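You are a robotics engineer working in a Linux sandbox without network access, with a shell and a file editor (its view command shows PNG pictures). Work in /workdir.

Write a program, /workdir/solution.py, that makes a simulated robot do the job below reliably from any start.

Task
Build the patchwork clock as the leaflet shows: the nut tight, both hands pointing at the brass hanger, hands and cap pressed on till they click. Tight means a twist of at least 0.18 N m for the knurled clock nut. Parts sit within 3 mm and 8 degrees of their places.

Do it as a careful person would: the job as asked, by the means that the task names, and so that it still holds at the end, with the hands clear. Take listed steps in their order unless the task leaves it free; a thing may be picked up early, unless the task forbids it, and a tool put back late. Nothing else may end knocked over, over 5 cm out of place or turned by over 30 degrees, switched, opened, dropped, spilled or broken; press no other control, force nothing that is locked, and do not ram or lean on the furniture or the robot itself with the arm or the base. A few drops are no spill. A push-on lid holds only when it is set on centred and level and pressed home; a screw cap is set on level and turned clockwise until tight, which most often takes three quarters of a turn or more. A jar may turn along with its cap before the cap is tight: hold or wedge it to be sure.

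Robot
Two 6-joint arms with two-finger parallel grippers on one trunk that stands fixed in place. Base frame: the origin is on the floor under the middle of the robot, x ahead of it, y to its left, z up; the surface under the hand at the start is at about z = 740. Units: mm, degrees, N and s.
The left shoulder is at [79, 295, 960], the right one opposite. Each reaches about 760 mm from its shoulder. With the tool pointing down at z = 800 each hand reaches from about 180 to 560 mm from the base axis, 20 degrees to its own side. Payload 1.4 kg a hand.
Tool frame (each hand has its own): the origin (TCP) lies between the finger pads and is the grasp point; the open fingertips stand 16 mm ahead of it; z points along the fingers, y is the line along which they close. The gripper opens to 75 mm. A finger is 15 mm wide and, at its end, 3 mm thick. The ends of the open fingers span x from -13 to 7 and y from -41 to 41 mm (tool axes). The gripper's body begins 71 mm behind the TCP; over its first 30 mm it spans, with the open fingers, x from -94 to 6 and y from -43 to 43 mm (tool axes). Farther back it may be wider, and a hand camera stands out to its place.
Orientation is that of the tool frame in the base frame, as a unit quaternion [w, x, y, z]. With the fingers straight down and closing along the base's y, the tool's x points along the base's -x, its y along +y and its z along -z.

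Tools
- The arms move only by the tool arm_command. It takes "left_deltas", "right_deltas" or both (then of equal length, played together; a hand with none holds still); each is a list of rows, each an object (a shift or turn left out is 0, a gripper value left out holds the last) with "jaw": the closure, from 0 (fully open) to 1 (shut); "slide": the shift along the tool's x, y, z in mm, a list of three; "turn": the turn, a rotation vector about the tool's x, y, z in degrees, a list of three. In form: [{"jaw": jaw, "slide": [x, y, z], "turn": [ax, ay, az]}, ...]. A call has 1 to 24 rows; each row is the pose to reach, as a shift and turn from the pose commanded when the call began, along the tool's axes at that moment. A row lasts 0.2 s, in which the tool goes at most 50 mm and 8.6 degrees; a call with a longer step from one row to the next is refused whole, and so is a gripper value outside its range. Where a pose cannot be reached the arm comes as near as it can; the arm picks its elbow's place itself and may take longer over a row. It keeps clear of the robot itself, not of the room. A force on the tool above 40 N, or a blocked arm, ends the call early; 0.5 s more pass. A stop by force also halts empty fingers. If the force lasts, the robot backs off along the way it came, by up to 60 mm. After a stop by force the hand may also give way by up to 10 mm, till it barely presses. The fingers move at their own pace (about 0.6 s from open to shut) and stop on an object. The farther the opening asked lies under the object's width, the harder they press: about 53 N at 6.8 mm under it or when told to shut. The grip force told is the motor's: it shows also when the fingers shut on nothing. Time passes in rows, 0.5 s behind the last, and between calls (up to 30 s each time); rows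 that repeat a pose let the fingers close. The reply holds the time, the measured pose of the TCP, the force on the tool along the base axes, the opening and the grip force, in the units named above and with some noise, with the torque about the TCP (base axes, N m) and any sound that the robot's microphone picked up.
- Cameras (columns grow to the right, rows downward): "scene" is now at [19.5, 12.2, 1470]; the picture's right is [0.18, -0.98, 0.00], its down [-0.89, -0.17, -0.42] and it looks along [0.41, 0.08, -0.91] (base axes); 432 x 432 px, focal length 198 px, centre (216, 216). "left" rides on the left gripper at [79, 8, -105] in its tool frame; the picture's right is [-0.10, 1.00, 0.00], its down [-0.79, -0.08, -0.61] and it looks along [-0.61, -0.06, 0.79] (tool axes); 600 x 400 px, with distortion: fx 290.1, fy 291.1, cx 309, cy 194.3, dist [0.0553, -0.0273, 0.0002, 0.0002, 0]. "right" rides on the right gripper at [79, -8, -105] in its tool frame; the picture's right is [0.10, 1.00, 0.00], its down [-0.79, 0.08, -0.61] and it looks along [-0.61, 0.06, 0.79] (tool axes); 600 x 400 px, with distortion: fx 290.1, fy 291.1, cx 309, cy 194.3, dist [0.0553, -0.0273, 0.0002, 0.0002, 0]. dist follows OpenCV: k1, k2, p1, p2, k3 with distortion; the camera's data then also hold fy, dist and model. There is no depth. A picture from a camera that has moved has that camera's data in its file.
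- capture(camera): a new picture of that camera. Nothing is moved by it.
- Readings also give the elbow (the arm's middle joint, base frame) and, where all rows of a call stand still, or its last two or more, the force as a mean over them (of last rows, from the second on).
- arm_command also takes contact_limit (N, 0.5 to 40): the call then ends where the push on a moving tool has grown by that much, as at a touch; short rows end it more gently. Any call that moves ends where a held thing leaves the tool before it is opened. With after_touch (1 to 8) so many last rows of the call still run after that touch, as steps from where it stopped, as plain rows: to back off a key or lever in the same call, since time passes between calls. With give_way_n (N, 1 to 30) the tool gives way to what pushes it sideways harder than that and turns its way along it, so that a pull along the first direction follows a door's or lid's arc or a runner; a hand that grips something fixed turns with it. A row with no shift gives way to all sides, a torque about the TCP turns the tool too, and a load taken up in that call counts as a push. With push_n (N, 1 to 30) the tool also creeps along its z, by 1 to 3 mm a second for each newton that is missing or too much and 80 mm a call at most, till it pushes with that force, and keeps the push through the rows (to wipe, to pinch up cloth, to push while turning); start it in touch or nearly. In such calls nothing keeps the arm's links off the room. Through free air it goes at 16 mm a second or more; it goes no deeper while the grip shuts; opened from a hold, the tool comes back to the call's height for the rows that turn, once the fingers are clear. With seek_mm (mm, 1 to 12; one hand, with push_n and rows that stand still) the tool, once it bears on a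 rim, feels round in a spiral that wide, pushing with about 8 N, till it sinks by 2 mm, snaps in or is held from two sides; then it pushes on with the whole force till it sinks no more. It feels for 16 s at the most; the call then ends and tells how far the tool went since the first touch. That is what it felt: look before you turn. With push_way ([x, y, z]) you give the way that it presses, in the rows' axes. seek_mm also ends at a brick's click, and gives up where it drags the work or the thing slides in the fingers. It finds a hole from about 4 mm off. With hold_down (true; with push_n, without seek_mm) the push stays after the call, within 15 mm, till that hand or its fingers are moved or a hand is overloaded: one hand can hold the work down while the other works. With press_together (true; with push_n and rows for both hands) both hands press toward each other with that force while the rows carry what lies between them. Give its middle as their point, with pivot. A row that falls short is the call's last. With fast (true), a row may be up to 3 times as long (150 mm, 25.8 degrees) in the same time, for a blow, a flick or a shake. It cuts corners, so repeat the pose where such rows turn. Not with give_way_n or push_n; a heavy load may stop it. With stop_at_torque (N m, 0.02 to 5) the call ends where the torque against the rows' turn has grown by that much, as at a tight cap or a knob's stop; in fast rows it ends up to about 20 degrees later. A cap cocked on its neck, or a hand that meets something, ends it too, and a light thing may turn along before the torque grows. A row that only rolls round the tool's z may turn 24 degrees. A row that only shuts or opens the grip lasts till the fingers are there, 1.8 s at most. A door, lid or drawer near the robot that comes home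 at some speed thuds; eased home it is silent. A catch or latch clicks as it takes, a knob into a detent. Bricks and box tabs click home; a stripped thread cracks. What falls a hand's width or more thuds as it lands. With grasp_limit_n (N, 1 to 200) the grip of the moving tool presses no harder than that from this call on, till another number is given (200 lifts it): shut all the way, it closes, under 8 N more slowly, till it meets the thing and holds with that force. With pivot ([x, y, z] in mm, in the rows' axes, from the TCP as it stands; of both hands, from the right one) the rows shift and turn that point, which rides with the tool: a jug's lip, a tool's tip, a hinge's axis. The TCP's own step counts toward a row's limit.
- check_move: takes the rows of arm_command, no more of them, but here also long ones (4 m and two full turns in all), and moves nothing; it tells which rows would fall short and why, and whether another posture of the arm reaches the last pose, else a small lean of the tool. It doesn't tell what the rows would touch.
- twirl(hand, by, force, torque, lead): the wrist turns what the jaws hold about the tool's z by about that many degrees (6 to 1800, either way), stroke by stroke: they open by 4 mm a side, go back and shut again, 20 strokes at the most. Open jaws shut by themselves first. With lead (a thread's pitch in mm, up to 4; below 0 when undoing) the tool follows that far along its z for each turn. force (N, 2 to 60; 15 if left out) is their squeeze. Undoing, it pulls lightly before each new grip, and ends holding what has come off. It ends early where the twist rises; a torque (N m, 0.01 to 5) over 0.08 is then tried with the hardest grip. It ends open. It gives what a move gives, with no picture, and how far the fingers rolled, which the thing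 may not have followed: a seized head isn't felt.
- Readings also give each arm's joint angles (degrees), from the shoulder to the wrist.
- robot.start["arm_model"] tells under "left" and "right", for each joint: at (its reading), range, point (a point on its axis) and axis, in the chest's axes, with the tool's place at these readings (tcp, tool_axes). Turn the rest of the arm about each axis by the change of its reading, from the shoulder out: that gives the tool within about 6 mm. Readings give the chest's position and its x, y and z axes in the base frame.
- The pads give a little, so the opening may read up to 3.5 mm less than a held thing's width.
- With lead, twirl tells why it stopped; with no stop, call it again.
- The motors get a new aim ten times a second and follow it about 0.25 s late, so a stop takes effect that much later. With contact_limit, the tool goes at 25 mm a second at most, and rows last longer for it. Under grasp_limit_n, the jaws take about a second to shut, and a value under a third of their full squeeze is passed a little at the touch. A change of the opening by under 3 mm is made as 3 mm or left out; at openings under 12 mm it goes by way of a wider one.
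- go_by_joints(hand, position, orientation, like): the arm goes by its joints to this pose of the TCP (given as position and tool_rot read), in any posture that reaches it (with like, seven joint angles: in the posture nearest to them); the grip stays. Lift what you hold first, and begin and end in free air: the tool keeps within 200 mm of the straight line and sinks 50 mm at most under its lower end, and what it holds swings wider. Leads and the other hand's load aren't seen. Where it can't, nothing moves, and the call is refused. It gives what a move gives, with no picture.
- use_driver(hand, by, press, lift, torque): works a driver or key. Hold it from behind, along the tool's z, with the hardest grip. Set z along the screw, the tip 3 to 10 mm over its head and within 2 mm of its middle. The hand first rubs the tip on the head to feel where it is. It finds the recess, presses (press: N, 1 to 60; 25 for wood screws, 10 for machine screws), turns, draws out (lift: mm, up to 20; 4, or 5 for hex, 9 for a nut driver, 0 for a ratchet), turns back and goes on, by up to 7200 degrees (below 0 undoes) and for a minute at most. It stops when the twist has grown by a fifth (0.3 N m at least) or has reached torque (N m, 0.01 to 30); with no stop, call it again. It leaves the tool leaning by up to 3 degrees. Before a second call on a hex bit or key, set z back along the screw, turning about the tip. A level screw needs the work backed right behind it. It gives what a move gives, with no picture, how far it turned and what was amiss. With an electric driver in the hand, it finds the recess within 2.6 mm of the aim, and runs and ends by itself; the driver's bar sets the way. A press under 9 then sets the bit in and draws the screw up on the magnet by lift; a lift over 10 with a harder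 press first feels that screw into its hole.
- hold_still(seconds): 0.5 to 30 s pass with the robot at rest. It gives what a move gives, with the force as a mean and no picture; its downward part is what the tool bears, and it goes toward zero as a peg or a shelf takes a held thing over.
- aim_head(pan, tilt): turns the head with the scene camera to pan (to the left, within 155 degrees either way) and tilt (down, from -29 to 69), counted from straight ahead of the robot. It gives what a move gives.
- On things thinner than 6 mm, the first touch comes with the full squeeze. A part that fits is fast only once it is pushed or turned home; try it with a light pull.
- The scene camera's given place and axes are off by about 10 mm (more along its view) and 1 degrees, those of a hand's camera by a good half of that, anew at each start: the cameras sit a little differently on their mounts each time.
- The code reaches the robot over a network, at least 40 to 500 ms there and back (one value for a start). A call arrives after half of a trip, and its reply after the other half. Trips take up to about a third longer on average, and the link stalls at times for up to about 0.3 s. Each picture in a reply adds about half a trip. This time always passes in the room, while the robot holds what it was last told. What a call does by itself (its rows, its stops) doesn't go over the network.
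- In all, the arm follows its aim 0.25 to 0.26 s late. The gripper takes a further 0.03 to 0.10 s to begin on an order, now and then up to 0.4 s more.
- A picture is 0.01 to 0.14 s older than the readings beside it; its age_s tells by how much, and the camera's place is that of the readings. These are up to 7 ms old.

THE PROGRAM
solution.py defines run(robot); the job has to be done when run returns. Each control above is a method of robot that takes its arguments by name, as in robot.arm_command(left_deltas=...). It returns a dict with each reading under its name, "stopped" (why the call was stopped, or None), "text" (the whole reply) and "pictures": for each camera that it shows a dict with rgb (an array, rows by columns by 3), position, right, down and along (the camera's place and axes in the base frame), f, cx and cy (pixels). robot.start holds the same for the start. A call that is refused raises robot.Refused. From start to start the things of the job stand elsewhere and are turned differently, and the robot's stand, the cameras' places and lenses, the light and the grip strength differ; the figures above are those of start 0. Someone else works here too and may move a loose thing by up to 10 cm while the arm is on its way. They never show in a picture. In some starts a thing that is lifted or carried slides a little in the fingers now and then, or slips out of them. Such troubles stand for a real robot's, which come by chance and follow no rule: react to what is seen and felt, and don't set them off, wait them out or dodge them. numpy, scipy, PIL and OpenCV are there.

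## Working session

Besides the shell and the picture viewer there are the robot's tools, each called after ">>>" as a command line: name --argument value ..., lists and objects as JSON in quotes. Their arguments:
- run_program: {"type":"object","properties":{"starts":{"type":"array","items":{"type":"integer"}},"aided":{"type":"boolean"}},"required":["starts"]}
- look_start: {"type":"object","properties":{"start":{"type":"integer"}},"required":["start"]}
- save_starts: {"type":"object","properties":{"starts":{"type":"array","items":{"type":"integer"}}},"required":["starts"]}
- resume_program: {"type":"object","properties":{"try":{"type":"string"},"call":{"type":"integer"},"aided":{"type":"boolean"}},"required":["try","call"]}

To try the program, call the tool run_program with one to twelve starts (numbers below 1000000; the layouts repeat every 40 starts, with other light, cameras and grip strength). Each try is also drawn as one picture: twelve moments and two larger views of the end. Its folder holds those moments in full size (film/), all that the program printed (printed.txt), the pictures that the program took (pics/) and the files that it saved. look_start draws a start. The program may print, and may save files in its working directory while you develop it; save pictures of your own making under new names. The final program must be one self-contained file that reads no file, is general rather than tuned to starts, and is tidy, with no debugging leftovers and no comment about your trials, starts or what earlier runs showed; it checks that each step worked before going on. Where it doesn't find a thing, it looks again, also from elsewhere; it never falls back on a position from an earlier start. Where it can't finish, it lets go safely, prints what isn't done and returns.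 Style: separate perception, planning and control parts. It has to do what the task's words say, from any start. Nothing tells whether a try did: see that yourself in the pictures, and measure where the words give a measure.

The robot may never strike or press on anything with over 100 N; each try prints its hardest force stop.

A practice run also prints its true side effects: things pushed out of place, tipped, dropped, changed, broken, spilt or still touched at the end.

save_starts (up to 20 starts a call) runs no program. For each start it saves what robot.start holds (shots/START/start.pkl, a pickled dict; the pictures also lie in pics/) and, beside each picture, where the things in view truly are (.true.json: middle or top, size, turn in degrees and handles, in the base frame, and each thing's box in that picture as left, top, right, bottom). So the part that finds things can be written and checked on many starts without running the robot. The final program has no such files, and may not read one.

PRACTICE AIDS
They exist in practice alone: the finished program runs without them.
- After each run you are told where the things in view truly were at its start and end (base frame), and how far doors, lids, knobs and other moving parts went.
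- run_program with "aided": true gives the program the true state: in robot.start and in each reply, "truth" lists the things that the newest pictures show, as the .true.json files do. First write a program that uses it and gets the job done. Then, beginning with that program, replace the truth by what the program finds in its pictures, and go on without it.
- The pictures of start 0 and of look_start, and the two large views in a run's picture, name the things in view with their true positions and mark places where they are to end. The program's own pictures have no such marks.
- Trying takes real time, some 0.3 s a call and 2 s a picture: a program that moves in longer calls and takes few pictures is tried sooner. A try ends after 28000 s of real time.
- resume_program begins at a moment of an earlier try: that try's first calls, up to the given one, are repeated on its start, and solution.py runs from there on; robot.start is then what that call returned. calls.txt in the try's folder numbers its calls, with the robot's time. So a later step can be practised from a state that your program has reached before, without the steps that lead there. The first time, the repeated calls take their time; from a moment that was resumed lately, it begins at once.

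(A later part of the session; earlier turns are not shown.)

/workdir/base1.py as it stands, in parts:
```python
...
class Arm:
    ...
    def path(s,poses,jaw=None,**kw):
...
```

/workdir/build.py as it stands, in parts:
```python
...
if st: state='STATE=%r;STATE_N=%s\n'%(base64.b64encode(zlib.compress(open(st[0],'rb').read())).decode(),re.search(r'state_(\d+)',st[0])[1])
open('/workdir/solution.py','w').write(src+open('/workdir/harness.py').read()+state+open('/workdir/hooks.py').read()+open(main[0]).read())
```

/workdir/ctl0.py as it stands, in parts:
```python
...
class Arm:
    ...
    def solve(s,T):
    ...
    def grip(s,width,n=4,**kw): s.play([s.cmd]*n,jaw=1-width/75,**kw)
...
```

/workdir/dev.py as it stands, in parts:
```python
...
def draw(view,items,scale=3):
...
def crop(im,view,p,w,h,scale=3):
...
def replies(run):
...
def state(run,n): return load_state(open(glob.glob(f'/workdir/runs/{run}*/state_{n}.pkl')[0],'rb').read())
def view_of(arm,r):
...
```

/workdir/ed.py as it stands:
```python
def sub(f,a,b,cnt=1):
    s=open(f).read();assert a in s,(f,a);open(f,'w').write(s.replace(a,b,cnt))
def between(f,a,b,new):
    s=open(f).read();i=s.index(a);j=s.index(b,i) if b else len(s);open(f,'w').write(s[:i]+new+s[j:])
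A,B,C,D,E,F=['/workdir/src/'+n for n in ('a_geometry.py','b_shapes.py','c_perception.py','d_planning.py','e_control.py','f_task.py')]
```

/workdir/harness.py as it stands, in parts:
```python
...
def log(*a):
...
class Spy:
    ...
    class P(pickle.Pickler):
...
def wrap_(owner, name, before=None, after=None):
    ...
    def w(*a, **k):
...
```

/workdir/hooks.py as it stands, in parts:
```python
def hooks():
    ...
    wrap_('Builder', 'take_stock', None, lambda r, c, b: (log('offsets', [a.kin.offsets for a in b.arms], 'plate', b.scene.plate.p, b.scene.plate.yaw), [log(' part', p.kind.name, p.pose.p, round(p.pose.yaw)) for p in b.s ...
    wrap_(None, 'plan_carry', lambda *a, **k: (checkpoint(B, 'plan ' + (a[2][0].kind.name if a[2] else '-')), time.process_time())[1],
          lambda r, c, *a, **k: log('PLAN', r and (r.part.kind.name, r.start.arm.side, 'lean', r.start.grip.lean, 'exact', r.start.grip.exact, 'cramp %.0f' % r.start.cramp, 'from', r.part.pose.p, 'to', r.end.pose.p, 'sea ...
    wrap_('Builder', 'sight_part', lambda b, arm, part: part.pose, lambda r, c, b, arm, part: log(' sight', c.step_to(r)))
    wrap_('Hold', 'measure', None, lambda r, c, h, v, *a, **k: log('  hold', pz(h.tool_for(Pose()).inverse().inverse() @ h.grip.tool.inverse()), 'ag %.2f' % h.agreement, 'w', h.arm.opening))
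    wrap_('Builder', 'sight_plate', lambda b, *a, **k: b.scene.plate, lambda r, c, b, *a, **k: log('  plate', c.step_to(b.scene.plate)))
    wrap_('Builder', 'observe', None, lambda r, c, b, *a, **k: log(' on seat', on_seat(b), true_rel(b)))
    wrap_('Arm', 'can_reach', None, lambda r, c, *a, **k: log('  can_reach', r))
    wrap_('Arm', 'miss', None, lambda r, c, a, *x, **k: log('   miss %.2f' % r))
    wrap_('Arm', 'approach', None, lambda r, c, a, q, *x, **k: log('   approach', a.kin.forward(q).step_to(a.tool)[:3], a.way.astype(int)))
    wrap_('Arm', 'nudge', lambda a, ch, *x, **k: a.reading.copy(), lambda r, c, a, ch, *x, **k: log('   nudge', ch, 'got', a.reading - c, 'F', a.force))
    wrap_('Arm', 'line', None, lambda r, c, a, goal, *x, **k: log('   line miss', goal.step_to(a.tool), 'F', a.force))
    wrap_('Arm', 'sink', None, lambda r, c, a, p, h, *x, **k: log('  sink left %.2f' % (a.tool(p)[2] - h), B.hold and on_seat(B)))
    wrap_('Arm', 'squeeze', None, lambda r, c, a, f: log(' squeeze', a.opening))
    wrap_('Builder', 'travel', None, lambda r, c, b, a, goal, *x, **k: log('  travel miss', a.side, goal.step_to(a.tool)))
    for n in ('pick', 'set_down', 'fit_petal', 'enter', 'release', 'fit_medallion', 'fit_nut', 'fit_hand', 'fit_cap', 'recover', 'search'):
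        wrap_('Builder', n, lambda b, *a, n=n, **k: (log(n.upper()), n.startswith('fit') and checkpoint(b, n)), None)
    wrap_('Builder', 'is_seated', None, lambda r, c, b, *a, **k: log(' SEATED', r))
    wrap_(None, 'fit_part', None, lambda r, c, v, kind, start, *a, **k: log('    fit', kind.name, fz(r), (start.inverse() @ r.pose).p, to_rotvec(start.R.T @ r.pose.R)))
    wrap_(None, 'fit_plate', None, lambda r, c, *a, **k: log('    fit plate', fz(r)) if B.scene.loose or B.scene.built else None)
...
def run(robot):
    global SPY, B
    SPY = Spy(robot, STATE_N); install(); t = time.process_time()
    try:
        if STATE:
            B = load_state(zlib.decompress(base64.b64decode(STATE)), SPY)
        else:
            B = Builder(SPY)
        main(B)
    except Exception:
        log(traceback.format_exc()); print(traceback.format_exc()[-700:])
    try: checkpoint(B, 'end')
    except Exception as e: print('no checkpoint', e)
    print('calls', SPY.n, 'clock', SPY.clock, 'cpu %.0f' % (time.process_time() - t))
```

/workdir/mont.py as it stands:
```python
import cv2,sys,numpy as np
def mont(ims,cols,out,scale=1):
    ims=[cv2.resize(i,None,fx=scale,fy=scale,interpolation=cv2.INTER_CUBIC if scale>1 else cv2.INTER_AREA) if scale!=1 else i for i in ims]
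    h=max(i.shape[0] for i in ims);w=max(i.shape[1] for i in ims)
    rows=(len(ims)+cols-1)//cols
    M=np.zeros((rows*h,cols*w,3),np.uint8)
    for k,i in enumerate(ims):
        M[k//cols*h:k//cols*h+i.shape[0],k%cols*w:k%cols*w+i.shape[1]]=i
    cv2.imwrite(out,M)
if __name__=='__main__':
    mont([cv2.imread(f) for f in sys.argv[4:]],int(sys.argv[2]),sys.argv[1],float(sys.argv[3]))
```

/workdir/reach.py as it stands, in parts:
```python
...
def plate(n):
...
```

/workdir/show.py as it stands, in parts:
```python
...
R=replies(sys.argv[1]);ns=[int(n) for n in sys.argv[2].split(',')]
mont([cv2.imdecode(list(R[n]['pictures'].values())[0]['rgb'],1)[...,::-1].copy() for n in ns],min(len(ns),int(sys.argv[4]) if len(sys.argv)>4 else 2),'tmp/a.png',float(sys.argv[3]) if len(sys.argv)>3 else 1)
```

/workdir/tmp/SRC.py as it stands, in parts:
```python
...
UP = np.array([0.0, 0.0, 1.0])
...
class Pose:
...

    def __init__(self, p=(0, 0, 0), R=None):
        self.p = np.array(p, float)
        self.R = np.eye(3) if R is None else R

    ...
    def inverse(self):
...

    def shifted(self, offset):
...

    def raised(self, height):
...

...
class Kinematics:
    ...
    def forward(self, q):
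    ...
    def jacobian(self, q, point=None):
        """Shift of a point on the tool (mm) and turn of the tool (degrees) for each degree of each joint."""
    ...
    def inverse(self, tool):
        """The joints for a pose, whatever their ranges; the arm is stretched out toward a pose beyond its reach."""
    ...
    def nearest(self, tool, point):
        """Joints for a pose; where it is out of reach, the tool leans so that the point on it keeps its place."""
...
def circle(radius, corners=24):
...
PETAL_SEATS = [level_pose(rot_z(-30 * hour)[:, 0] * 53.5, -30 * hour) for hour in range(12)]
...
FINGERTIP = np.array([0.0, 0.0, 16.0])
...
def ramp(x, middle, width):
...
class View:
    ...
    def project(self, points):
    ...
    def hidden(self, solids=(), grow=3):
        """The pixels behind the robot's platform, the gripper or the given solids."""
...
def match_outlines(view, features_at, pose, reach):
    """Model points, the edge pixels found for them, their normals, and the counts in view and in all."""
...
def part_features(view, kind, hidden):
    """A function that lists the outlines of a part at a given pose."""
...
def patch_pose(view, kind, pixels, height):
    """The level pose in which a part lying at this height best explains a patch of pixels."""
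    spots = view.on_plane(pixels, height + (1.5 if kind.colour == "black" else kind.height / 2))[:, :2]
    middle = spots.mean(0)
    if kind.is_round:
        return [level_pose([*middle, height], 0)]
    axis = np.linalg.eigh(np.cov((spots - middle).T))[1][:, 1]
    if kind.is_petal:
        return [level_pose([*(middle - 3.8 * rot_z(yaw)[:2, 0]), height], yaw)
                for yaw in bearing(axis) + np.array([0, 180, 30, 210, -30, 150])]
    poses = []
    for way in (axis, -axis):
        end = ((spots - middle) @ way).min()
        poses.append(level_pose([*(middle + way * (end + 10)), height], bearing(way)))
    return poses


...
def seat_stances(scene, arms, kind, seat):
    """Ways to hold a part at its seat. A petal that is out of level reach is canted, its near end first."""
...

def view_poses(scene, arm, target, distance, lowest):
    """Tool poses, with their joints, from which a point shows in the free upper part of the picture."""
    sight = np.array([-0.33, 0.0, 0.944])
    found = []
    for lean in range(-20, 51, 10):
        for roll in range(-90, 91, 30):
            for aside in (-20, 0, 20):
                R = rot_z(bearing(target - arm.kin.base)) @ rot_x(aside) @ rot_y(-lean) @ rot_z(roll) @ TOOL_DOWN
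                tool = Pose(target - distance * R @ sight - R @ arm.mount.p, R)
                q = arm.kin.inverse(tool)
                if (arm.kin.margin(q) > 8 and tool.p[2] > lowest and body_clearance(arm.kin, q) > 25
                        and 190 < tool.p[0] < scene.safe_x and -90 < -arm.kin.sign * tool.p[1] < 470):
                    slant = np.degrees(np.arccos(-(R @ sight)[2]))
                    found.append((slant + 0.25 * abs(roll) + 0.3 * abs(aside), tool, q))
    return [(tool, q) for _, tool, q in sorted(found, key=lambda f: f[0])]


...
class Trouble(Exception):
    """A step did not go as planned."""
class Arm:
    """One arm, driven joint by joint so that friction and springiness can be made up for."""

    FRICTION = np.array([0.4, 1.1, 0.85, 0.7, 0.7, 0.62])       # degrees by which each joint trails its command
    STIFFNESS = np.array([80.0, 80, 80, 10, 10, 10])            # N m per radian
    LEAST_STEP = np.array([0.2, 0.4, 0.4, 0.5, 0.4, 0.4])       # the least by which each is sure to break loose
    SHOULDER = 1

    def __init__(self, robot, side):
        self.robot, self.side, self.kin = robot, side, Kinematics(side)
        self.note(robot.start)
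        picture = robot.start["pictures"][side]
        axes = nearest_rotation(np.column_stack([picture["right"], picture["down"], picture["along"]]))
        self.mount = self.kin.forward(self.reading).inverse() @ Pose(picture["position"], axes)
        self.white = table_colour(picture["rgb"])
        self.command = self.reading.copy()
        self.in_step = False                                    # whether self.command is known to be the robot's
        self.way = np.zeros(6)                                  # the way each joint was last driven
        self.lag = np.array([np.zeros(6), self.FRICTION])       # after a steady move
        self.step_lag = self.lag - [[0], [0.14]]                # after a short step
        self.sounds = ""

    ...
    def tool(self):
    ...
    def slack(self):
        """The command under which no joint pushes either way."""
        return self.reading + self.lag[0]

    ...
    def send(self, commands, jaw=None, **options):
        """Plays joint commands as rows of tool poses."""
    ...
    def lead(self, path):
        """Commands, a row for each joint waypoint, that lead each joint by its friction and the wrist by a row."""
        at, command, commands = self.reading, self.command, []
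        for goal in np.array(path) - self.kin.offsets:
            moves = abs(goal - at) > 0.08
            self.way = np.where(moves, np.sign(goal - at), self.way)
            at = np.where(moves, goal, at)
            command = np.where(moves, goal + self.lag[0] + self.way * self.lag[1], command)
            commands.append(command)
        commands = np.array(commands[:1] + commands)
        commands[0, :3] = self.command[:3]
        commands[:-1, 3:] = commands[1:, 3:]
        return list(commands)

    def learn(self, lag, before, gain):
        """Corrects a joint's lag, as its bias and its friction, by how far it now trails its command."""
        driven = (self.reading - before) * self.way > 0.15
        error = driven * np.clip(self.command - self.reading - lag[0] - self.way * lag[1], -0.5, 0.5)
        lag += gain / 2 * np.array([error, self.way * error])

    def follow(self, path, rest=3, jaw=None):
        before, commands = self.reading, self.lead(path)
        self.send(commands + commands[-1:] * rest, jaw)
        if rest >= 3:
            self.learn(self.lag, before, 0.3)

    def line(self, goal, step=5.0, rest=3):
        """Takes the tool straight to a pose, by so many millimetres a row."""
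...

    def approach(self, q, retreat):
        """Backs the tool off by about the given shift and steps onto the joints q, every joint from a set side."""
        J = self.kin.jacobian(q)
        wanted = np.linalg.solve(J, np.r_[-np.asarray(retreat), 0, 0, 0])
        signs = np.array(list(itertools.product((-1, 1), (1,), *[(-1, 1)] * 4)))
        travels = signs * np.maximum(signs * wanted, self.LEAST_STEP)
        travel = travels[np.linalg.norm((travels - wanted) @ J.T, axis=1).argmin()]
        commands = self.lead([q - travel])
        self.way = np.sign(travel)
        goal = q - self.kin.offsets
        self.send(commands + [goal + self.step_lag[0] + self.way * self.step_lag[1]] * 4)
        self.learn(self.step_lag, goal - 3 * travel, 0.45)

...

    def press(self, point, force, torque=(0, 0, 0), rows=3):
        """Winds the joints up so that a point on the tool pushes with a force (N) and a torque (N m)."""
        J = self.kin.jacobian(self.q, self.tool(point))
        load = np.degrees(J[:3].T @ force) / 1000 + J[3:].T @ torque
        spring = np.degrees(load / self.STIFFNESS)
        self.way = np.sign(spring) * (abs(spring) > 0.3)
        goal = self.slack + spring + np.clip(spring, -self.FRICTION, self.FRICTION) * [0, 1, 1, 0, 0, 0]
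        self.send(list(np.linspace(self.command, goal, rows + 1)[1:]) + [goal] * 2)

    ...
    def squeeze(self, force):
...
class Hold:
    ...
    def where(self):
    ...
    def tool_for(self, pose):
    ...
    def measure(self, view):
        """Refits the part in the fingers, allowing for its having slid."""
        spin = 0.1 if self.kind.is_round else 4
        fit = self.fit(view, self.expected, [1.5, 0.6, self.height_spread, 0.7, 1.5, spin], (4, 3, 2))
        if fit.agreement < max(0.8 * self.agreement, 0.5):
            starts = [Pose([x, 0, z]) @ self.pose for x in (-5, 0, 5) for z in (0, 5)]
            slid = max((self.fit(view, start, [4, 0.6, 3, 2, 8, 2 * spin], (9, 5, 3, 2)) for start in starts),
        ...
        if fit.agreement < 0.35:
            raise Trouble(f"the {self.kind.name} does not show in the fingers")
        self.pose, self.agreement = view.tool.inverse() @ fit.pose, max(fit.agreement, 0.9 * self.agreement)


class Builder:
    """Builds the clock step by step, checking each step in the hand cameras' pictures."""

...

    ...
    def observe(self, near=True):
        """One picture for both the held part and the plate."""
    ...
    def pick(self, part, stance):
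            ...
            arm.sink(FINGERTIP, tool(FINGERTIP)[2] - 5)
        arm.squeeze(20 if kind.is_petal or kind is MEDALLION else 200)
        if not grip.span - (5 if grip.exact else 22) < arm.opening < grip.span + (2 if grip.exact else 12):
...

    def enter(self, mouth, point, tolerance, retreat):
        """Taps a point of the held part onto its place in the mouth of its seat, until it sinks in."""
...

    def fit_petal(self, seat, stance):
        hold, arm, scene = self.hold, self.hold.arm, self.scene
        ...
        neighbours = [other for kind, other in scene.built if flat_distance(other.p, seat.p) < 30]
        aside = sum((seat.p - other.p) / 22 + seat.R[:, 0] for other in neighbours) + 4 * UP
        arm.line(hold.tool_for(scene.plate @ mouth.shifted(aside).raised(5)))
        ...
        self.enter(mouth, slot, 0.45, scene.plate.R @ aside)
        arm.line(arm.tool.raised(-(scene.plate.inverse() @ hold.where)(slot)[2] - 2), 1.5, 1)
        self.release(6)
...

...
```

```bash
cd /workdir && cat runs/021*/log.txt
```

```text
[140 305s]   travel miss left [ 0.52 -1.42  1.57 -0.24 -0.16 -0.06]
[150 320s] [0.3 0.8 0.8 0.6 0.6 0.6] [1. 1. 1. 0. 0. 0.] 
 [[  0.23   1.01   0.23   0.11  -0.14  -0.01   0.16   0.08   0.01  -3.72   3.43  -8.42]
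 [  0.17   1.25   0.39   0.15  -0.11   0.03   0.06  -0.01   0.09  -5.6    4.01 -10.91]
 [  0.26   0.92   0.38   0.11  -0.06   0.01  -0.04  -0.01   0.1   -4.15   4.19  -8.4 ]
 [  0.22   1.11   0.21   0.11  -0.09   0.03  -0.07   0.    -0.17  -3.76   3.53  -9.02]
 [  0.24   1.1    0.44   0.15  -0.12  -0.07   0.04  -0.01   0.25  -5.31   4.42  -9.93]
 [  0.37   1.06   0.27   0.15  -0.07  -0.01  -0.12   0.04  -0.27  -3.59   4.89  -9.01]
 [  0.34   1.32   0.11   0.11  -0.13  -0.01  -0.01  -0.     0.56  -3.45   4.28 -10.03]
 [  0.33   1.01   0.46   0.12  -0.08  -0.01   0.03   0.03  -0.63  -4.61   5.02  -9.5 ]
 [  0.24   1.27   0.1    0.14  -0.12  -0.01  -0.01  -0.     0.56  -3.79   3.61  -9.67]] 
sd [0.07 0.13 0.13 0.02 0.02 0.03 0.06 0.02 0.38 0.76 0.5  0.72]
[159 334s] [0.3 0.8 0.8 0.6 0.6 0.6] [-1.  1. -1.  0.  0.  0.] 
 [[-0.16  0.95 -1.24  0.14 -0.12  0.1  -0.35 -0.02 -0.53  3.29 -3.63 -1.53]
 [-0.18  0.95 -1.36  0.1  -0.09 -0.01  0.03  0.02 -0.06  4.04 -4.04 -1.02]
 [-0.17  1.31 -1.22  0.14 -0.12 -0.05 -0.05  0.01  0.    2.13 -3.09 -4.28]
 [-0.13  1.32 -1.15  0.13 -0.1   0.05  0.01  0.   -0.    2.02 -2.56 -4.63]
 [-0.04  1.07 -1.02  0.13 -0.11 -0.01  0.01  0.   -0.    2.18 -1.95 -3.38]
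 [-0.14  1.09 -1.02  0.13 -0.05 -0.1  -0.01  0.11 -0.03  1.74 -2.4  -3.6 ]
 [-0.03  1.21 -1.35  0.14 -0.11  0.06 -0.01 -0.   -0.02  3.72 -2.67 -3.02]
 [-0.19  1.22 -0.91  0.13 -0.1  -0.    0.    0.    0.    0.61 -2.36 -4.96]
 [-0.05  1.16 -1.16  0.1  -0.1  -0.   -0.    0.03 -0.06  2.83 -2.37 -3.42]] 
sd [0.06 0.12 0.15 0.01 0.02 0.05 0.02 0.04 0.02 1.03 0.6  1.14]
[168 351s] [0.3 1.2 1.2 0.6 0.6 0.6] [1. 1. 1. 0. 0. 0.] 
 [[  0.31   1.07   0.32   0.13  -0.13  -0.11   0.28  -0.01   0.39  -4.25   4.42  -9.22]
 [  0.42   1.17   0.19   0.16  -0.14   0.04   0.03  -0.21   0.28  -3.42   4.92  -9.41]
 [  0.35   1.22   0.68   0.09  -0.06  -0.02  -0.01  -0.08  -0.47  -6.15   6.05 -11.95]
 [  0.45   1.22   0.42   0.18  -0.17   0.07   0.    -0.11  -0.16  -4.68   5.82 -10.87]
 [  0.43   1.36   0.34   0.09  -0.09  -0.02   0.     0.03   0.16  -4.27   5.69 -11.48]
 [  0.46   1.06   0.8    0.09  -0.08  -0.    -0.     0.2   -0.32  -5.99   6.94 -11.38]
 [  0.35   1.3    0.13   0.09  -0.11   0.03   0.     0.04   0.41  -3.32   4.38 -10.07]
 [  0.32   1.14   0.57   0.15  -0.07  -0.11  -0.04  -0.11  -0.42  -5.77   5.52 -10.97]
 [  0.5    1.24   0.52   0.09  -0.13   0.01   0.    -0.22   0.45  -4.78   6.4  -11.37]] 
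sd [0.06 0.09 0.22 0.04 0.04 0.05 0.02 0.13 0.35 1.04 0.75 0.78]
[177 364s] [0.3 1.2 1.2 0.6 0.6 0.6] [-1.  1. -1.  0.  0.  0.] 
 [[-0.09  1.52 -1.74  0.15 -0.06  0.07 -0.3   0.14  0.51  5.   -3.63 -3.56]
 [-0.    1.34 -1.95  0.18 -0.13  0.01 -0.01 -0.05  0.    6.77 -4.16 -1.25]
 [ 0.03  1.2  -1.23  0.08 -0.08 -0.04 -0.04  0.28 -0.56  3.58 -1.94 -3.41]
 [-0.01  0.95 -1.52  0.2  -0.09  0.02  0.04 -0.03  0.02  5.21 -3.27 -0.37]
 [-0.05  1.24 -1.19  0.07 -0.12 -0.02 -0.06  0.05 -0.12  2.91 -2.46 -3.85]
 [-0.05  0.83 -1.3   0.21 -0.1   0.03  0.03 -0.    0.32  4.08 -3.04 -0.44]
 [ 0.03  1.05 -1.56  0.11 -0.11 -0.    0.01  0.03 -0.08  5.67 -3.18 -0.91]
 [-0.04  1.05 -1.29  0.18 -0.1  -0.01 -0.    0.01  0.06  3.58 -2.7  -2.1 ]
 [-0.11  0.94 -1.53  0.14 -0.11 -0.05 -0.01  0.01 -0.21  5.1  -4.14 -0.18]] 
sd [0.05 0.16 0.23 0.05 0.02 0.03 0.03 0.1  0.24 1.21 0.72 1.32]
[186 378s] [0.2 0.5 0.5 0.6 0.6 0.6] [1. 1. 1. 0. 0. 0.] 
 [[ 0.4   0.99  0.39  0.12 -0.07 -0.05  0.43 -0.    0.2  -3.96  5.24 -8.91]
 [ 0.27  0.78  0.37  0.14 -0.1   0.07 -0.03  0.   -0.   -3.84  3.97 -7.35]
 [ 0.34  0.9   0.08  0.11 -0.1  -0.04  0.05  0.    0.21 -2.19  3.69 -6.93]
 [ 0.25  0.98 -0.15  0.11 -0.15  0.   -0.03  0.05 -0.03 -1.46  2.4  -6.5 ]
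 [ 0.3   1.22 -0.27  0.13 -0.11  0.01 -0.03 -0.05  0.43 -1.23  2.84 -7.66]
 [ 0.36  1.15 -0.61  0.13 -0.09 -0.02  0.04  0.04 -0.03  1.14  2.18 -5.76]
 [ 0.39  1.07 -0.35  0.09 -0.11  0.01  0.04  0.01 -0.05  0.11  2.86 -6.27]
 [ 0.32  1.07 -0.2   0.12 -0.1  -0.07  0.01  0.01  0.01 -1.21  2.95 -6.88]
 [ 0.34  0.91 -0.1   0.18 -0.12  0.04 -0.1  -0.03 -0.23 -1.38  3.24 -6.18]] 
sd [0.04 0.14 0.27 0.02 0.02 0.04 0.05 0.03 0.18 1.38 0.57 0.59]
[195 391s] [0.3 0.8 0.8 0.6 0.6 0.6] [ 1.  1.  1. -1. -1.  1.] 
 [[ 0.34  1.1   0.22 -0.35 -0.72  0.54  0.08  0.02 -0.52 -2.08  1.57 -8.67]
 [ 0.39  0.9   0.53 -0.27 -0.66  0.56 -0.02 -0.01  0.11 -3.41  2.88 -8.56]
 [ 0.41  0.93  0.14 -0.23 -0.78  0.65 -0.01 -0.    0.33 -1.49  1.63 -7.03]
 [ 0.32  0.74 -0.08 -0.35 -0.68  0.64  0.02  0.   -0.02  0.63  0.16 -4.68]
 [ 0.36  0.99 -0.2  -0.09 -0.62  0.67 -0.07 -0.01 -0.01 -0.16  1.14 -6.15]
 [ 0.37  0.97 -0.05 -0.08 -0.68  0.65  0.09  0.03 -0.19 -1.04  1.44 -6.59]
 [ 0.29  1.06  0.02 -0.1  -0.83  0.58  0.    0.03  0.41 -2.24  0.85 -7.47]
 [ 0.28  0.9  -0.05 -0.29 -0.6   0.52  0.06 -0.03 -0.14 -0.37  0.57 -6.04]
 [ 0.21  1.07  0.1  -0.37 -0.59  0.41 -0.04  0.04 -0.16 -1.72  0.66 -7.92]] 
sd [0.06 0.1  0.21 0.11 0.08 0.08 0.05 0.02 0.21 1.2  0.79 1.14]
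[195 391s] CHECKPOINT 195 end
```

```bash
cd /workdir && cat > t16.py <<'EOF'
from dev import *
R=replies('017');b=state('017',138);hold=b.hold;arm=hold.arm
ims=[]
for n in (141,143,157,196):
    v=view_of(arm,R[n]);hold.measure(v);P=v.tool@hold.pose
    im=draw(v,[],5)
    pts,edges,nor,_,_=match_outlines(v,part_features(v,hold.kind,v.hidden((),2)),P,2)
    uv=v.project(P(pts));e=((edges-uv)*nor).sum(1)
    for a,c in zip(uv,edges):
        cv2.circle(im,tuple(((a+.5)*5-.5).round().astype(int)),1,(0,255,0),-1);cv2.circle(im,tuple(((c+.5)*5-.5).round().astype(int)),1,(255,255,0),-1)
    print(n,(hold.pose.inverse()@hold.grip.tool.inverse()).p,e.round(1))
    ims.append(crop(im,v,P.p,800,560,5)[...,::-1].copy())
mont(ims,2,'tmp/a.png',1)
EOF
python t16.py
```

```text
141 [ 0.05  1.02 -0.17] [ 0.  -0.2 -0.7  0.   0.1 -0.2 -0.1  0.  -0.1 -0.1 -0.2 -0.   0.1  0.   0.2  0.   0.1  0.1  0.1  0.  -0.2 -0.   0.1  0.2  0.  -0.1  0.   0.  -0.2 -0.2 -0.1 -0.   0.1  0.   0.1  0.1  0.   0.1  0.1  0.3  0.3  0.2 -0.
 -0.9 -0.7  0.2  0.1 -0.  -0.2 -0.   0.1  0.1  0.   0.  -0.1  0.  -0.1  0.2  0.4  0.4  0.2  0.1  0.1  0.4  0.2  0.2  0.3 -0.3 -0.3 -0.3 -0.4 -0.1 -0.1 -0.1 -0.1  0.2  0.1  0.3  0.   0.2 -0.7 -1.1 -0.2 -0.2 -0.1 -0.2
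 -0.4  0.1 -0.   0.2  0.4  0.4]
143 [ 0.12  0.73 -0.47] [-0.  -0.2 -0.4  0.1  0.  -0.2 -0.2  0.  -0.1 -0.1 -0.3 -0.1 -0.   0.1  0.8  0.2  0.1  0.1  0.2  0.2 -0.1 -0.   0.1  0.1  0.1 -0.1 -0.1  0.  -0.2 -0.2 -0.2 -0.1  0.3 -0.2  0.3  0.4  0.5  0.5  1.5  0.4  0.9  0.  -0.1
 -1.1 -1.   0.   0.1 -0.1 -0.2  0.1  0.2  0.1  0.1  0.3  0.2  0.2  0.3 -0.2 -0.1 -0.1 -0.4 -0.2 -0.1  0.   0.3  0.3  0.3  0.1  0.1  0.1  0.2  0.3  0.2  0.1 -0.   0.1  0.   0.2 -0.1  0.1 -0.5 -0.3 -0.2 -0.1 -0.2  0.1
 -0.2 -0.3 -0.2 -0.4  0.1  0.2  0.2  0.3  0.4]
157 [-0.1   1.44  0.01] [-0.2 -0.5 -1.4 -0.2  0.  -0.3 -0.2  0.1 -0.1 -0.1 -0.2 -0.1 -0.1  0.1  0.3  0.1  0.1  0.2  0.1  1.1 -0.1 -0.   0.2 -0.2 -0.1  0.3  0.9  0.3 -0.2 -0.1  0.   0.1  0.   0.1  0.  -0.1 -0.   0.1  0.2  0.2  0.  -0.  -0.4
 -0.3 -0.7  0.1  0.2 -1.6  0.2  0.3  0.3  0.  -0.5 -0.1 -0.2 -0.2  0.3  0.1  0.2  0.3  0.   0.1 -0.1 -0.2  0.2 -0.1 -0.1 -0.2 -0.   0.1  0.3  0.3  0.1 -0.1 -0.2 -0.3 -0.5  0.   0.2 -0.  -0.2  0.1  0.3  0.2 -0.1  0.
  0.2 -0.3  0.   0.  -0.8 -0.1  0.1  0.1  0.3  0.4]
196 [-0.02  1.24 -0.07] [-0.1 -0.4 -0.8  0.   0.1 -0.2 -0.2 -0.1 -0.1 -0.1 -0.  -0.1 -0.1  0.   0.4  0.1  0.1  0.1  0.1  0.1 -0.   0.1  0.1  0.3  0.3 -0.1  0.1 -0.  -0.1 -0.1  0.   0.2 -0.1  0.1 -0.  -0.2  0.2  0.1  0.2  0.4  0.3  0.1 -0.7
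 -0.6 -0.7 -0.2  0.1  0.1 -0.   0.1  0.3  0.3  0.4  0.3 -0.1  0.1 -0.   0.2  0.4  0.1  0.1 -0.1 -0.3  0.  -0.1 -0.2 -0.3 -0.3 -0.2  0.   0.2  0.3  0.1 -0.1 -0.2  0.  -0.1  0.3  0.   0.1  0.   0.1  0.1  0.  -0.1 -0.1
  0.1 -0.3 -0.  -0.3 -0.6  0.2  0.1  0.2  0.3  0.3]
```

View /workdir/tmp/a.png

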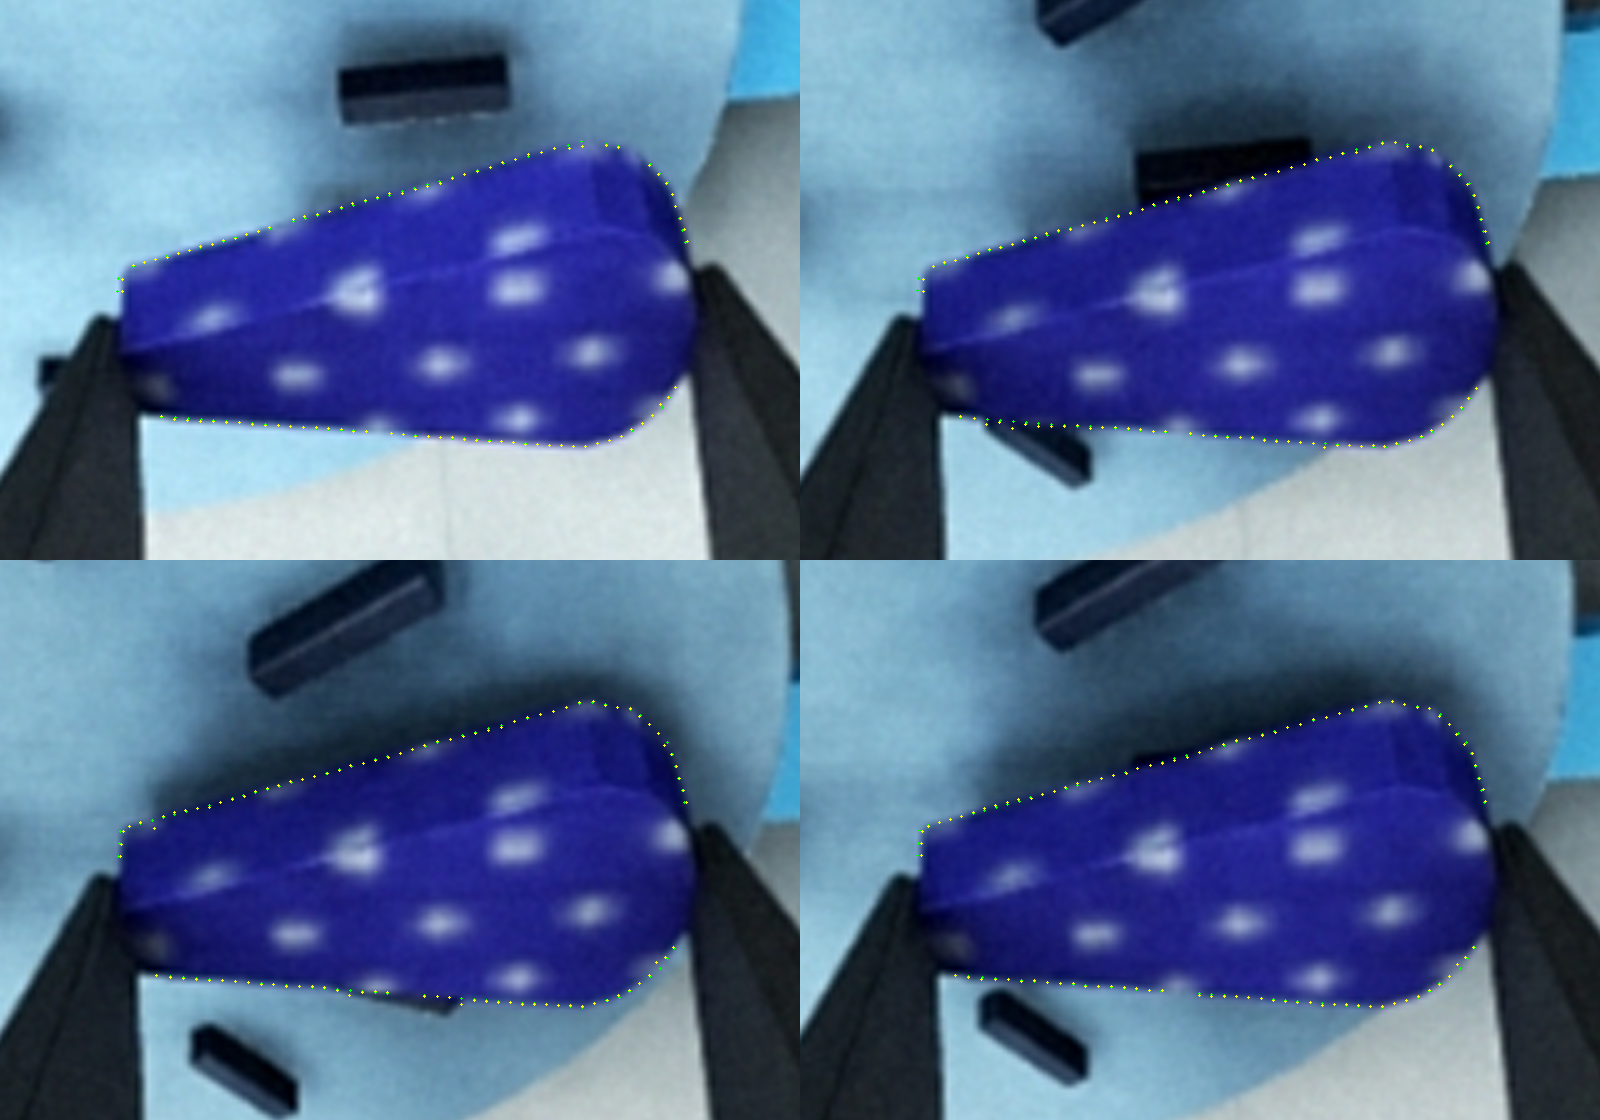

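```bash
cd /workdir && cat > tmp/e1.py <<'EOF'
import sys;sys.path.insert(0,'/workdir')
from ed import *
between(E,'    FRICTION = np.array','    def __init__','''    FRICTION = np.array([0.4, 1.1, 0.85, 0.7, 0.7, 0.62])       # degrees by which each joint trails its command
    STIFFNESS = np.array([80.0, 80, 80, 10, 10, 10])            # N m per radian
    LEAST_STEP = np.array([0.35, 0.7, 0.8, 0.65, 0.6, 0.6])     # the least by which each is sure to break loose
    BASE, SHOULDER, PITCH = TRIMMERS = [0, 1, 3]                # the joints that make the fine moves

''')
sub(E,'''        self.lag = np.array([np.zeros(6), self.FRICTION])       # after a steady move
        self.step_lag = self.lag - [[0], [0.14]]                # after a short step
''','''        self.bias = np.zeros(6)                                 # command less reading where a joint is slack
        self.lag = self.FRICTION.copy()                         # how far beyond that it trails after a steady move
        self.step_lag = self.FRICTION - 0.05                    # and after a short step
''')
sub(E,'return self.reading + self.lag[0]','return self.reading + self.bias')
sub(E,'goal + self.lag[0] + self.way * self.lag[1], command)','goal + self.bias + self.way * self.lag, command)')
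between(E,'    def learn(','    def follow','''    def learn(self, lag, error, gain):
        """Shares the error of each driven joint out between its bias and its lag."""
        self.bias += gain / 2 * error
        lag[:] = np.clip(lag + gain / 2 * self.way * error, 0.5 * self.FRICTION, 1.5 * self.FRICTION)

''')
sub(E,'''            self.learn(self.lag, before, 0.3)
''','''            error = np.clip(self.command - self.slack - self.way * self.lag, -0.5, 0.5)
            self.learn(self.lag, error * ((self.reading - before) * self.way > 0.5), 0.4)
''')
between(E,'    def approach(','    def press','''    def step(self, turns, ways):
        """Turns joints a little, each arriving the given way, if need be after backing off. The rest stay slack."""
        slack, goal = self.slack, self.reading + turns
        run_up = np.maximum(self.LEAST_STEP - turns * ways, 0)
        backs = (run_up > 0) & (ways != 0)
        backs[self.SHOULDER] &= ways[self.SHOULDER] > 0
        away = slack - backs * ways * (np.maximum(run_up, self.LEAST_STEP) + self.lag)
        there = slack + turns + ways * self.step_lag
        self.send([away] * (2 if backs.any() else 1) + [there] * 4 + [slack + turns])
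        self.way = ways
        self.learn(self.step_lag, np.clip(goal - self.reading, -0.3, 0.3) * abs(ways), 0.6)

    def trims(self, point, place):
        """The turns of the trimming joints that take a point on the tool to a place, and the shift by each degree."""
        here, turns = self.tool(point), np.zeros(6)
        rates = self.kin.jacobian(self.q, here)[:3]
        turns[self.TRIMMERS] = np.linalg.solve(rates[:, self.TRIMMERS], place - here)
        return turns, rates

    def misses(self, point, place):
        """For each joint, its share in how far a point on the tool would miss a place if the shoulder lowered it."""
        turns, rates = self.trims(point, place)
        lowering = rates[:, self.SHOULDER] / rates[2, self.SHOULDER]
        return abs(turns) * np.linalg.norm(rates - np.outer(lowering, rates[2]), axis=0)

    def poise(self, point, place, gaps, tolerance, retreat=UP):
        """Hovers so that the shoulder alone will land a point of the tool on a place.

        gaps: the least and the greatest height over it; retreat: the way in which there is room to back off.
        """
        for _ in range(14):
            turns, rates = self.trims(point, place)
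            drop = -rates[2, self.SHOULDER]
            gap, ways = turns[self.SHOULDER] * drop, np.zeros(6)
            if gaps[0] <= gap <= gaps[1]:
                ways = np.where(np.asarray(retreat) @ rates > 0, -1.0, 1.0) * (self.misses(point, place) > tolerance)
                if not ways.any():
                    return
            else:
                turns[self.SHOULDER] -= np.mean(gaps) / drop
                ways[self.SHOULDER] = np.sign(turns[self.SHOULDER])
            self.step(turns * abs(ways), ways)

    def stage(self, point, tool, aside):
        """Goes to a pose but for a shift of a point on the tool, which the trimming joints alone will take back."""
        q = self.kin.nearest(tool, point)
        q[self.TRIMMERS] += np.linalg.solve(self.kin.jacobian(q, tool(point))[:3, self.TRIMMERS], aside)
        self.line(self.kin.forward(q), 4)

    def sink(self, point, height):
        """Lowers a point on the tool to a height, or against what stops it, by the shoulder alone."""
        here, start = self.tool(point), self.slack
        self.way = np.eye(6)[self.SHOULDER]
        start += self.way * self.lag
        goal = start + self.way * (height - here[2]) / self.kin.jacobian(self.q, here)[2, self.SHOULDER]
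        self.send(list(np.linspace(start, goal, int(abs(height - here[2]) / 3) + 2)) + [goal] * 2)

''')
between(F,'''        if kind.is_petal:
            arm.line(tool.raised(4), 3, 0)''','        arm.squeeze(','''        arm.line(tool.raised(6), 3)
        if kind.is_petal:
            arm.poise(FINGERTIP, tool(FINGERTIP), (-1.0, 1.0), 1.0)
        else:
            arm.poise(FINGERTIP, tool(FINGERTIP), (1.0, 5.0), 0.8)
            arm.sink(FINGERTIP, tool(FINGERTIP)[2] - 5)
''')
between(F,'    def enter(','    def fit_petal','''    def enter(self, mouth, point, clearance, retreat):
        """Taps a point of the held part onto its place in the mouth of its seat, until it sinks in."""
        hold, arm, scene = self.hold, self.hold.arm, self.scene
        search, tolerance = Search(clearance), 0.2 + 0.25 * clearance

        def place():
            return scene.plate(mouth(point) + search.aim())

        def offset():
            return scene.plate.inverse()(hold.where(point)) - mouth(point)

        for _ in range(14):
            for _ in range(3):
                arm.poise(hold.pose(point), place(), (1.0, 4.5), tolerance, retreat)
                self.observe()
                if arm.misses(hold.pose(point), place()).max() < 1.5 * tolerance:
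                    break
            arm.sink(hold.pose(point), place()[2] - 5)
            if offset()[2] < -2.2:
                return
            view = self.observe()
            if offset()[2] < -1.6:
                return
            if offset()[2] < 1.2:
                hold.correct_height(view, -offset()[2])
                search.rule_out(offset())
        raise Trouble(f"the {hold.kind.name} does not go in")

''')
between(F,'        aside = sum(','        arm.line(arm.tool.raised(-','''        retreat = scene.plate.R @ (sum((seat.p - other.p) / 28 for other in neighbours) + seat.R[:, 0] + UP)
        aside = retreat * ([4, 4, 8] if neighbours else [0, 0, 8])
        arm.line(hold.tool_for(scene.plate @ mouth).shifted(aside).raised(8))
        self.observe()
        arm.stage(hold.pose(slot), hold.tool_for(scene.plate @ mouth), aside)
        self.enter(mouth, slot, 0.8, retreat)
''')
sub(F,'''class Builder:''','''    def correct_height(self, view, rise):
        """A touch shows the part to be higher than it looked; so it lies that much nearer along the line of sight."""
        sight = view.camera.p - self.where.p
        self.pose = self.expected = self.pose.shifted(view.tool.R.T @ sight * rise / sight[2])
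        self.height_spread = 0.1


class Builder:''')
sub(F,'''0.9 * self.agreement)


    def correct''','''0.9 * self.agreement)

    def correct''')
sub(D,'''def view_poses(''','''class Search:
    """Where a seat's mouth may truly lie around the place at which it is seen, given the taps that missed it."""

    def __init__(self, clearance):
        steps = np.linspace(-2.5, 2.5, 51)
        self.spots = np.stack(np.meshgrid(steps, steps, [0.0]), -1)[:, :, 0]
        self.clearance = clearance
        self.odds = 1 / (1 + np.square(self.spots).sum(2) / 1.2) ** 3

    def fits(self, offset):
        return ramp(self.clearance - np.linalg.norm((self.spots - offset)[..., :2], axis=2), 0, 0.8)

    def rule_out(self, offset):
        self.odds *= 1 - 0.8 * self.fits(offset)

    def aim(self):
        chances = cv2.filter2D(self.odds, -1, self.fits(0), borderType=cv2.BORDER_CONSTANT)
        return self.spots.reshape(-1, 3)[chances.argmax()]


def view_poses(''')
H='/workdir/hooks.py'
between(H,"    wrap_('Arm', 'miss'","    wrap_('Arm', 'line'","""    wrap_('Arm', 'step', lambda a, t, w: a.reading.copy(), lambda r, c, a, t, w: log('   step', *[f'J{j+1}{"+" if w[j] > 0 else "-"} want {t[j]:.2f} got {a.reading[j] - c[j]:.2f} (bias {a.bias[j]:.2f} lag {a.step_lag[j]:.2f})' for j in np.flatnonzero(w)], 'others %.2f' % abs((a.reading - c)[w == 0]).max()))
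    wrap_('Arm', 'poise', lambda *a: SPY.n, lambda r, c, a, p, place, *x: log('  poised in', SPY.n - c, a.misses(p, place)[[0, 3]], 'gap %.1f' % (a.tool(p)[2] - place[2])))
    wrap_('Search', 'rule_out', None, lambda r, c, s, o: log(' MISSED at', o, 'next', s.aim()))
    wrap_('Hold', 'correct_height', None, lambda r, c, h, v, d: log(' correct height %.2f' % d))
""")
sub(H,"        else:\n            B = Builder(SPY)","""            for a in B.arms:
                if a.lag.ndim == 2: a.bias, a.lag = a.lag[0].copy(), a.lag[1].copy(); a.step_lag = a.FRICTION - 0.05
        else:
            B = Builder(SPY)""")
EOF
python tmp/e1.py && cat > main1.py <<'EOF'
def main(b):
    seat=PETAL_SEATS[0]
    st=[s for s in seat_stances(b.scene,[b.hold.arm],b.hold.kind,seat) if s.grip is b.hold.grip][0]
    b.fit_petal(seat,st)
    for i,(name, step) in enumerate(b.steps()):
        if i: step()
EOF
./build.py main1.py runs/017_start7/state_138.pkl
```

```text
(no output)
```

>>> resume_program --try "017_start7" --call 138 --aided true

```text
start 7: the program ran to its end; ended at 610 s after 183 calls; force stops 0; side effects: dp petal is still touched; picture: runs/022_start7/film.png
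truly, at the start (base frame, mm): clock back plate middle [395.0, 75.0, 777.0], turned -90.0 degrees; red fabric petal middle [364.0, 242.0, 746.0], turned 121.0 degrees; yellow fabric petal middle [265.0, 241.0, 746.0], turned 11.0 degrees; green fabric petal middle [308.0, -185.0, 746.0], turned -2.0 degrees; blue fabric petal middle [214.0, 539.0, 746.0], turned -158.0 degrees; purple fabric petal middle [196.0, 109.0, 746.0], turned 51.0 degrees; pink fabric petal middle [557.0, -175.0, 746.0], turned 39.0 degrees; red fabric petal middle [211.0, 321.0, 746.0], turned -95.0 degrees; yellow fabric petal middle [456.0, -434.0, 746.0], turned -57.0 degrees; green fabric petal middle [435.0, 480.0, 746.0], turned 29.0 degrees; blue fabric petal middle [291.0, -73.0, 746.0], turned -45.0 degrees; purple fabric petal middle [575.0, -289.0, 746.0], turned 53.0 degrees; pink fabric petal middle [255.0, 430.0, 746.0], turned -141.0 degrees; centre medallion middle [413.0, 385.0, 744.0], turned -135.0 degrees; knurled clock nut middle [319.0, 345.0, 744.0], turned -4.0 degrees; short hour hand middle [230.0, -236.0, 743.0], turned -57.0 degrees
truly, at the end (base frame, mm): clock back plate middle [395.0, 75.0, 777.0], turned -90.0 degrees; red fabric petal middle [326.0, 75.0, 770.0], turned 90.0 degrees; yellow fabric petal middle [265.0, 241.0, 746.0], turned 11.0 degrees; green fabric petal middle [308.0, -185.0, 746.0], turned -2.0 degrees; blue fabric petal middle [214.0, 539.0, 746.0], turned -158.0 degrees; purple fabric petal middle [196.0, 109.0, 746.0], turned 51.0 degrees; pink fabric petal middle [557.0, -175.0, 746.0], turned 39.0 degrees; red fabric petal middle [434.0, 72.0, 776.0], turned -90.0 degrees; yellow fabric petal middle [456.0, -434.0, 746.0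], turned -57.0 degrees; blue fabric petal middle [291.0, -73.0, 746.0], turned -45.0 degrees; purple fabric petal middle [575.0, -289.0, 746.0], turned 53.0 degrees; knurled clock nut middle [319.0, 345.0, 744.0], turned -4.0 degrees; short hour hand middle [230.0, -236.0, 743.0], turned -57.0 degrees; long minute hand middle [311.0, -327.0, 743.0], turned 115.0 degrees; clock shaft cap middle [348.0, -253.0, 745.0], turned 38.0 degrees; clock leaflet middle [697.0, 212.0, 873.0], turned -90.0 degrees
Traceback (most recent call last):
  File "solution.py", line 1753, in run
    main(B)
    ~~~~^^^
  File "solution.py", line 1762, in main
    b.fit_petal(seat,st)
    ~~~~~~~~~~~^^^^^^^^^
  File "solution.py", line 1690, in w
    try: r = f(*a, **k)
             ~^^^^^^^^^
  File "solution.py", line 1572, in fit_petal
    self.enter(mouth, slot, 0.8, retreat)
    ~~~~~~~~~~^^^^^^^^^^^^^^^^^^^^^^^^^^^
  File "solution.py", line 1690, in w
    try: r = f(*a, **k)
             ~^^^^^^^^^
  File "solution.py", line 1557, in enter
    raise Trouble(f"the {hold.kind.name} does not go in")
<run_path>.Trouble: the red petal does not go in

calls 321 clock 610.0 cpu 7
```

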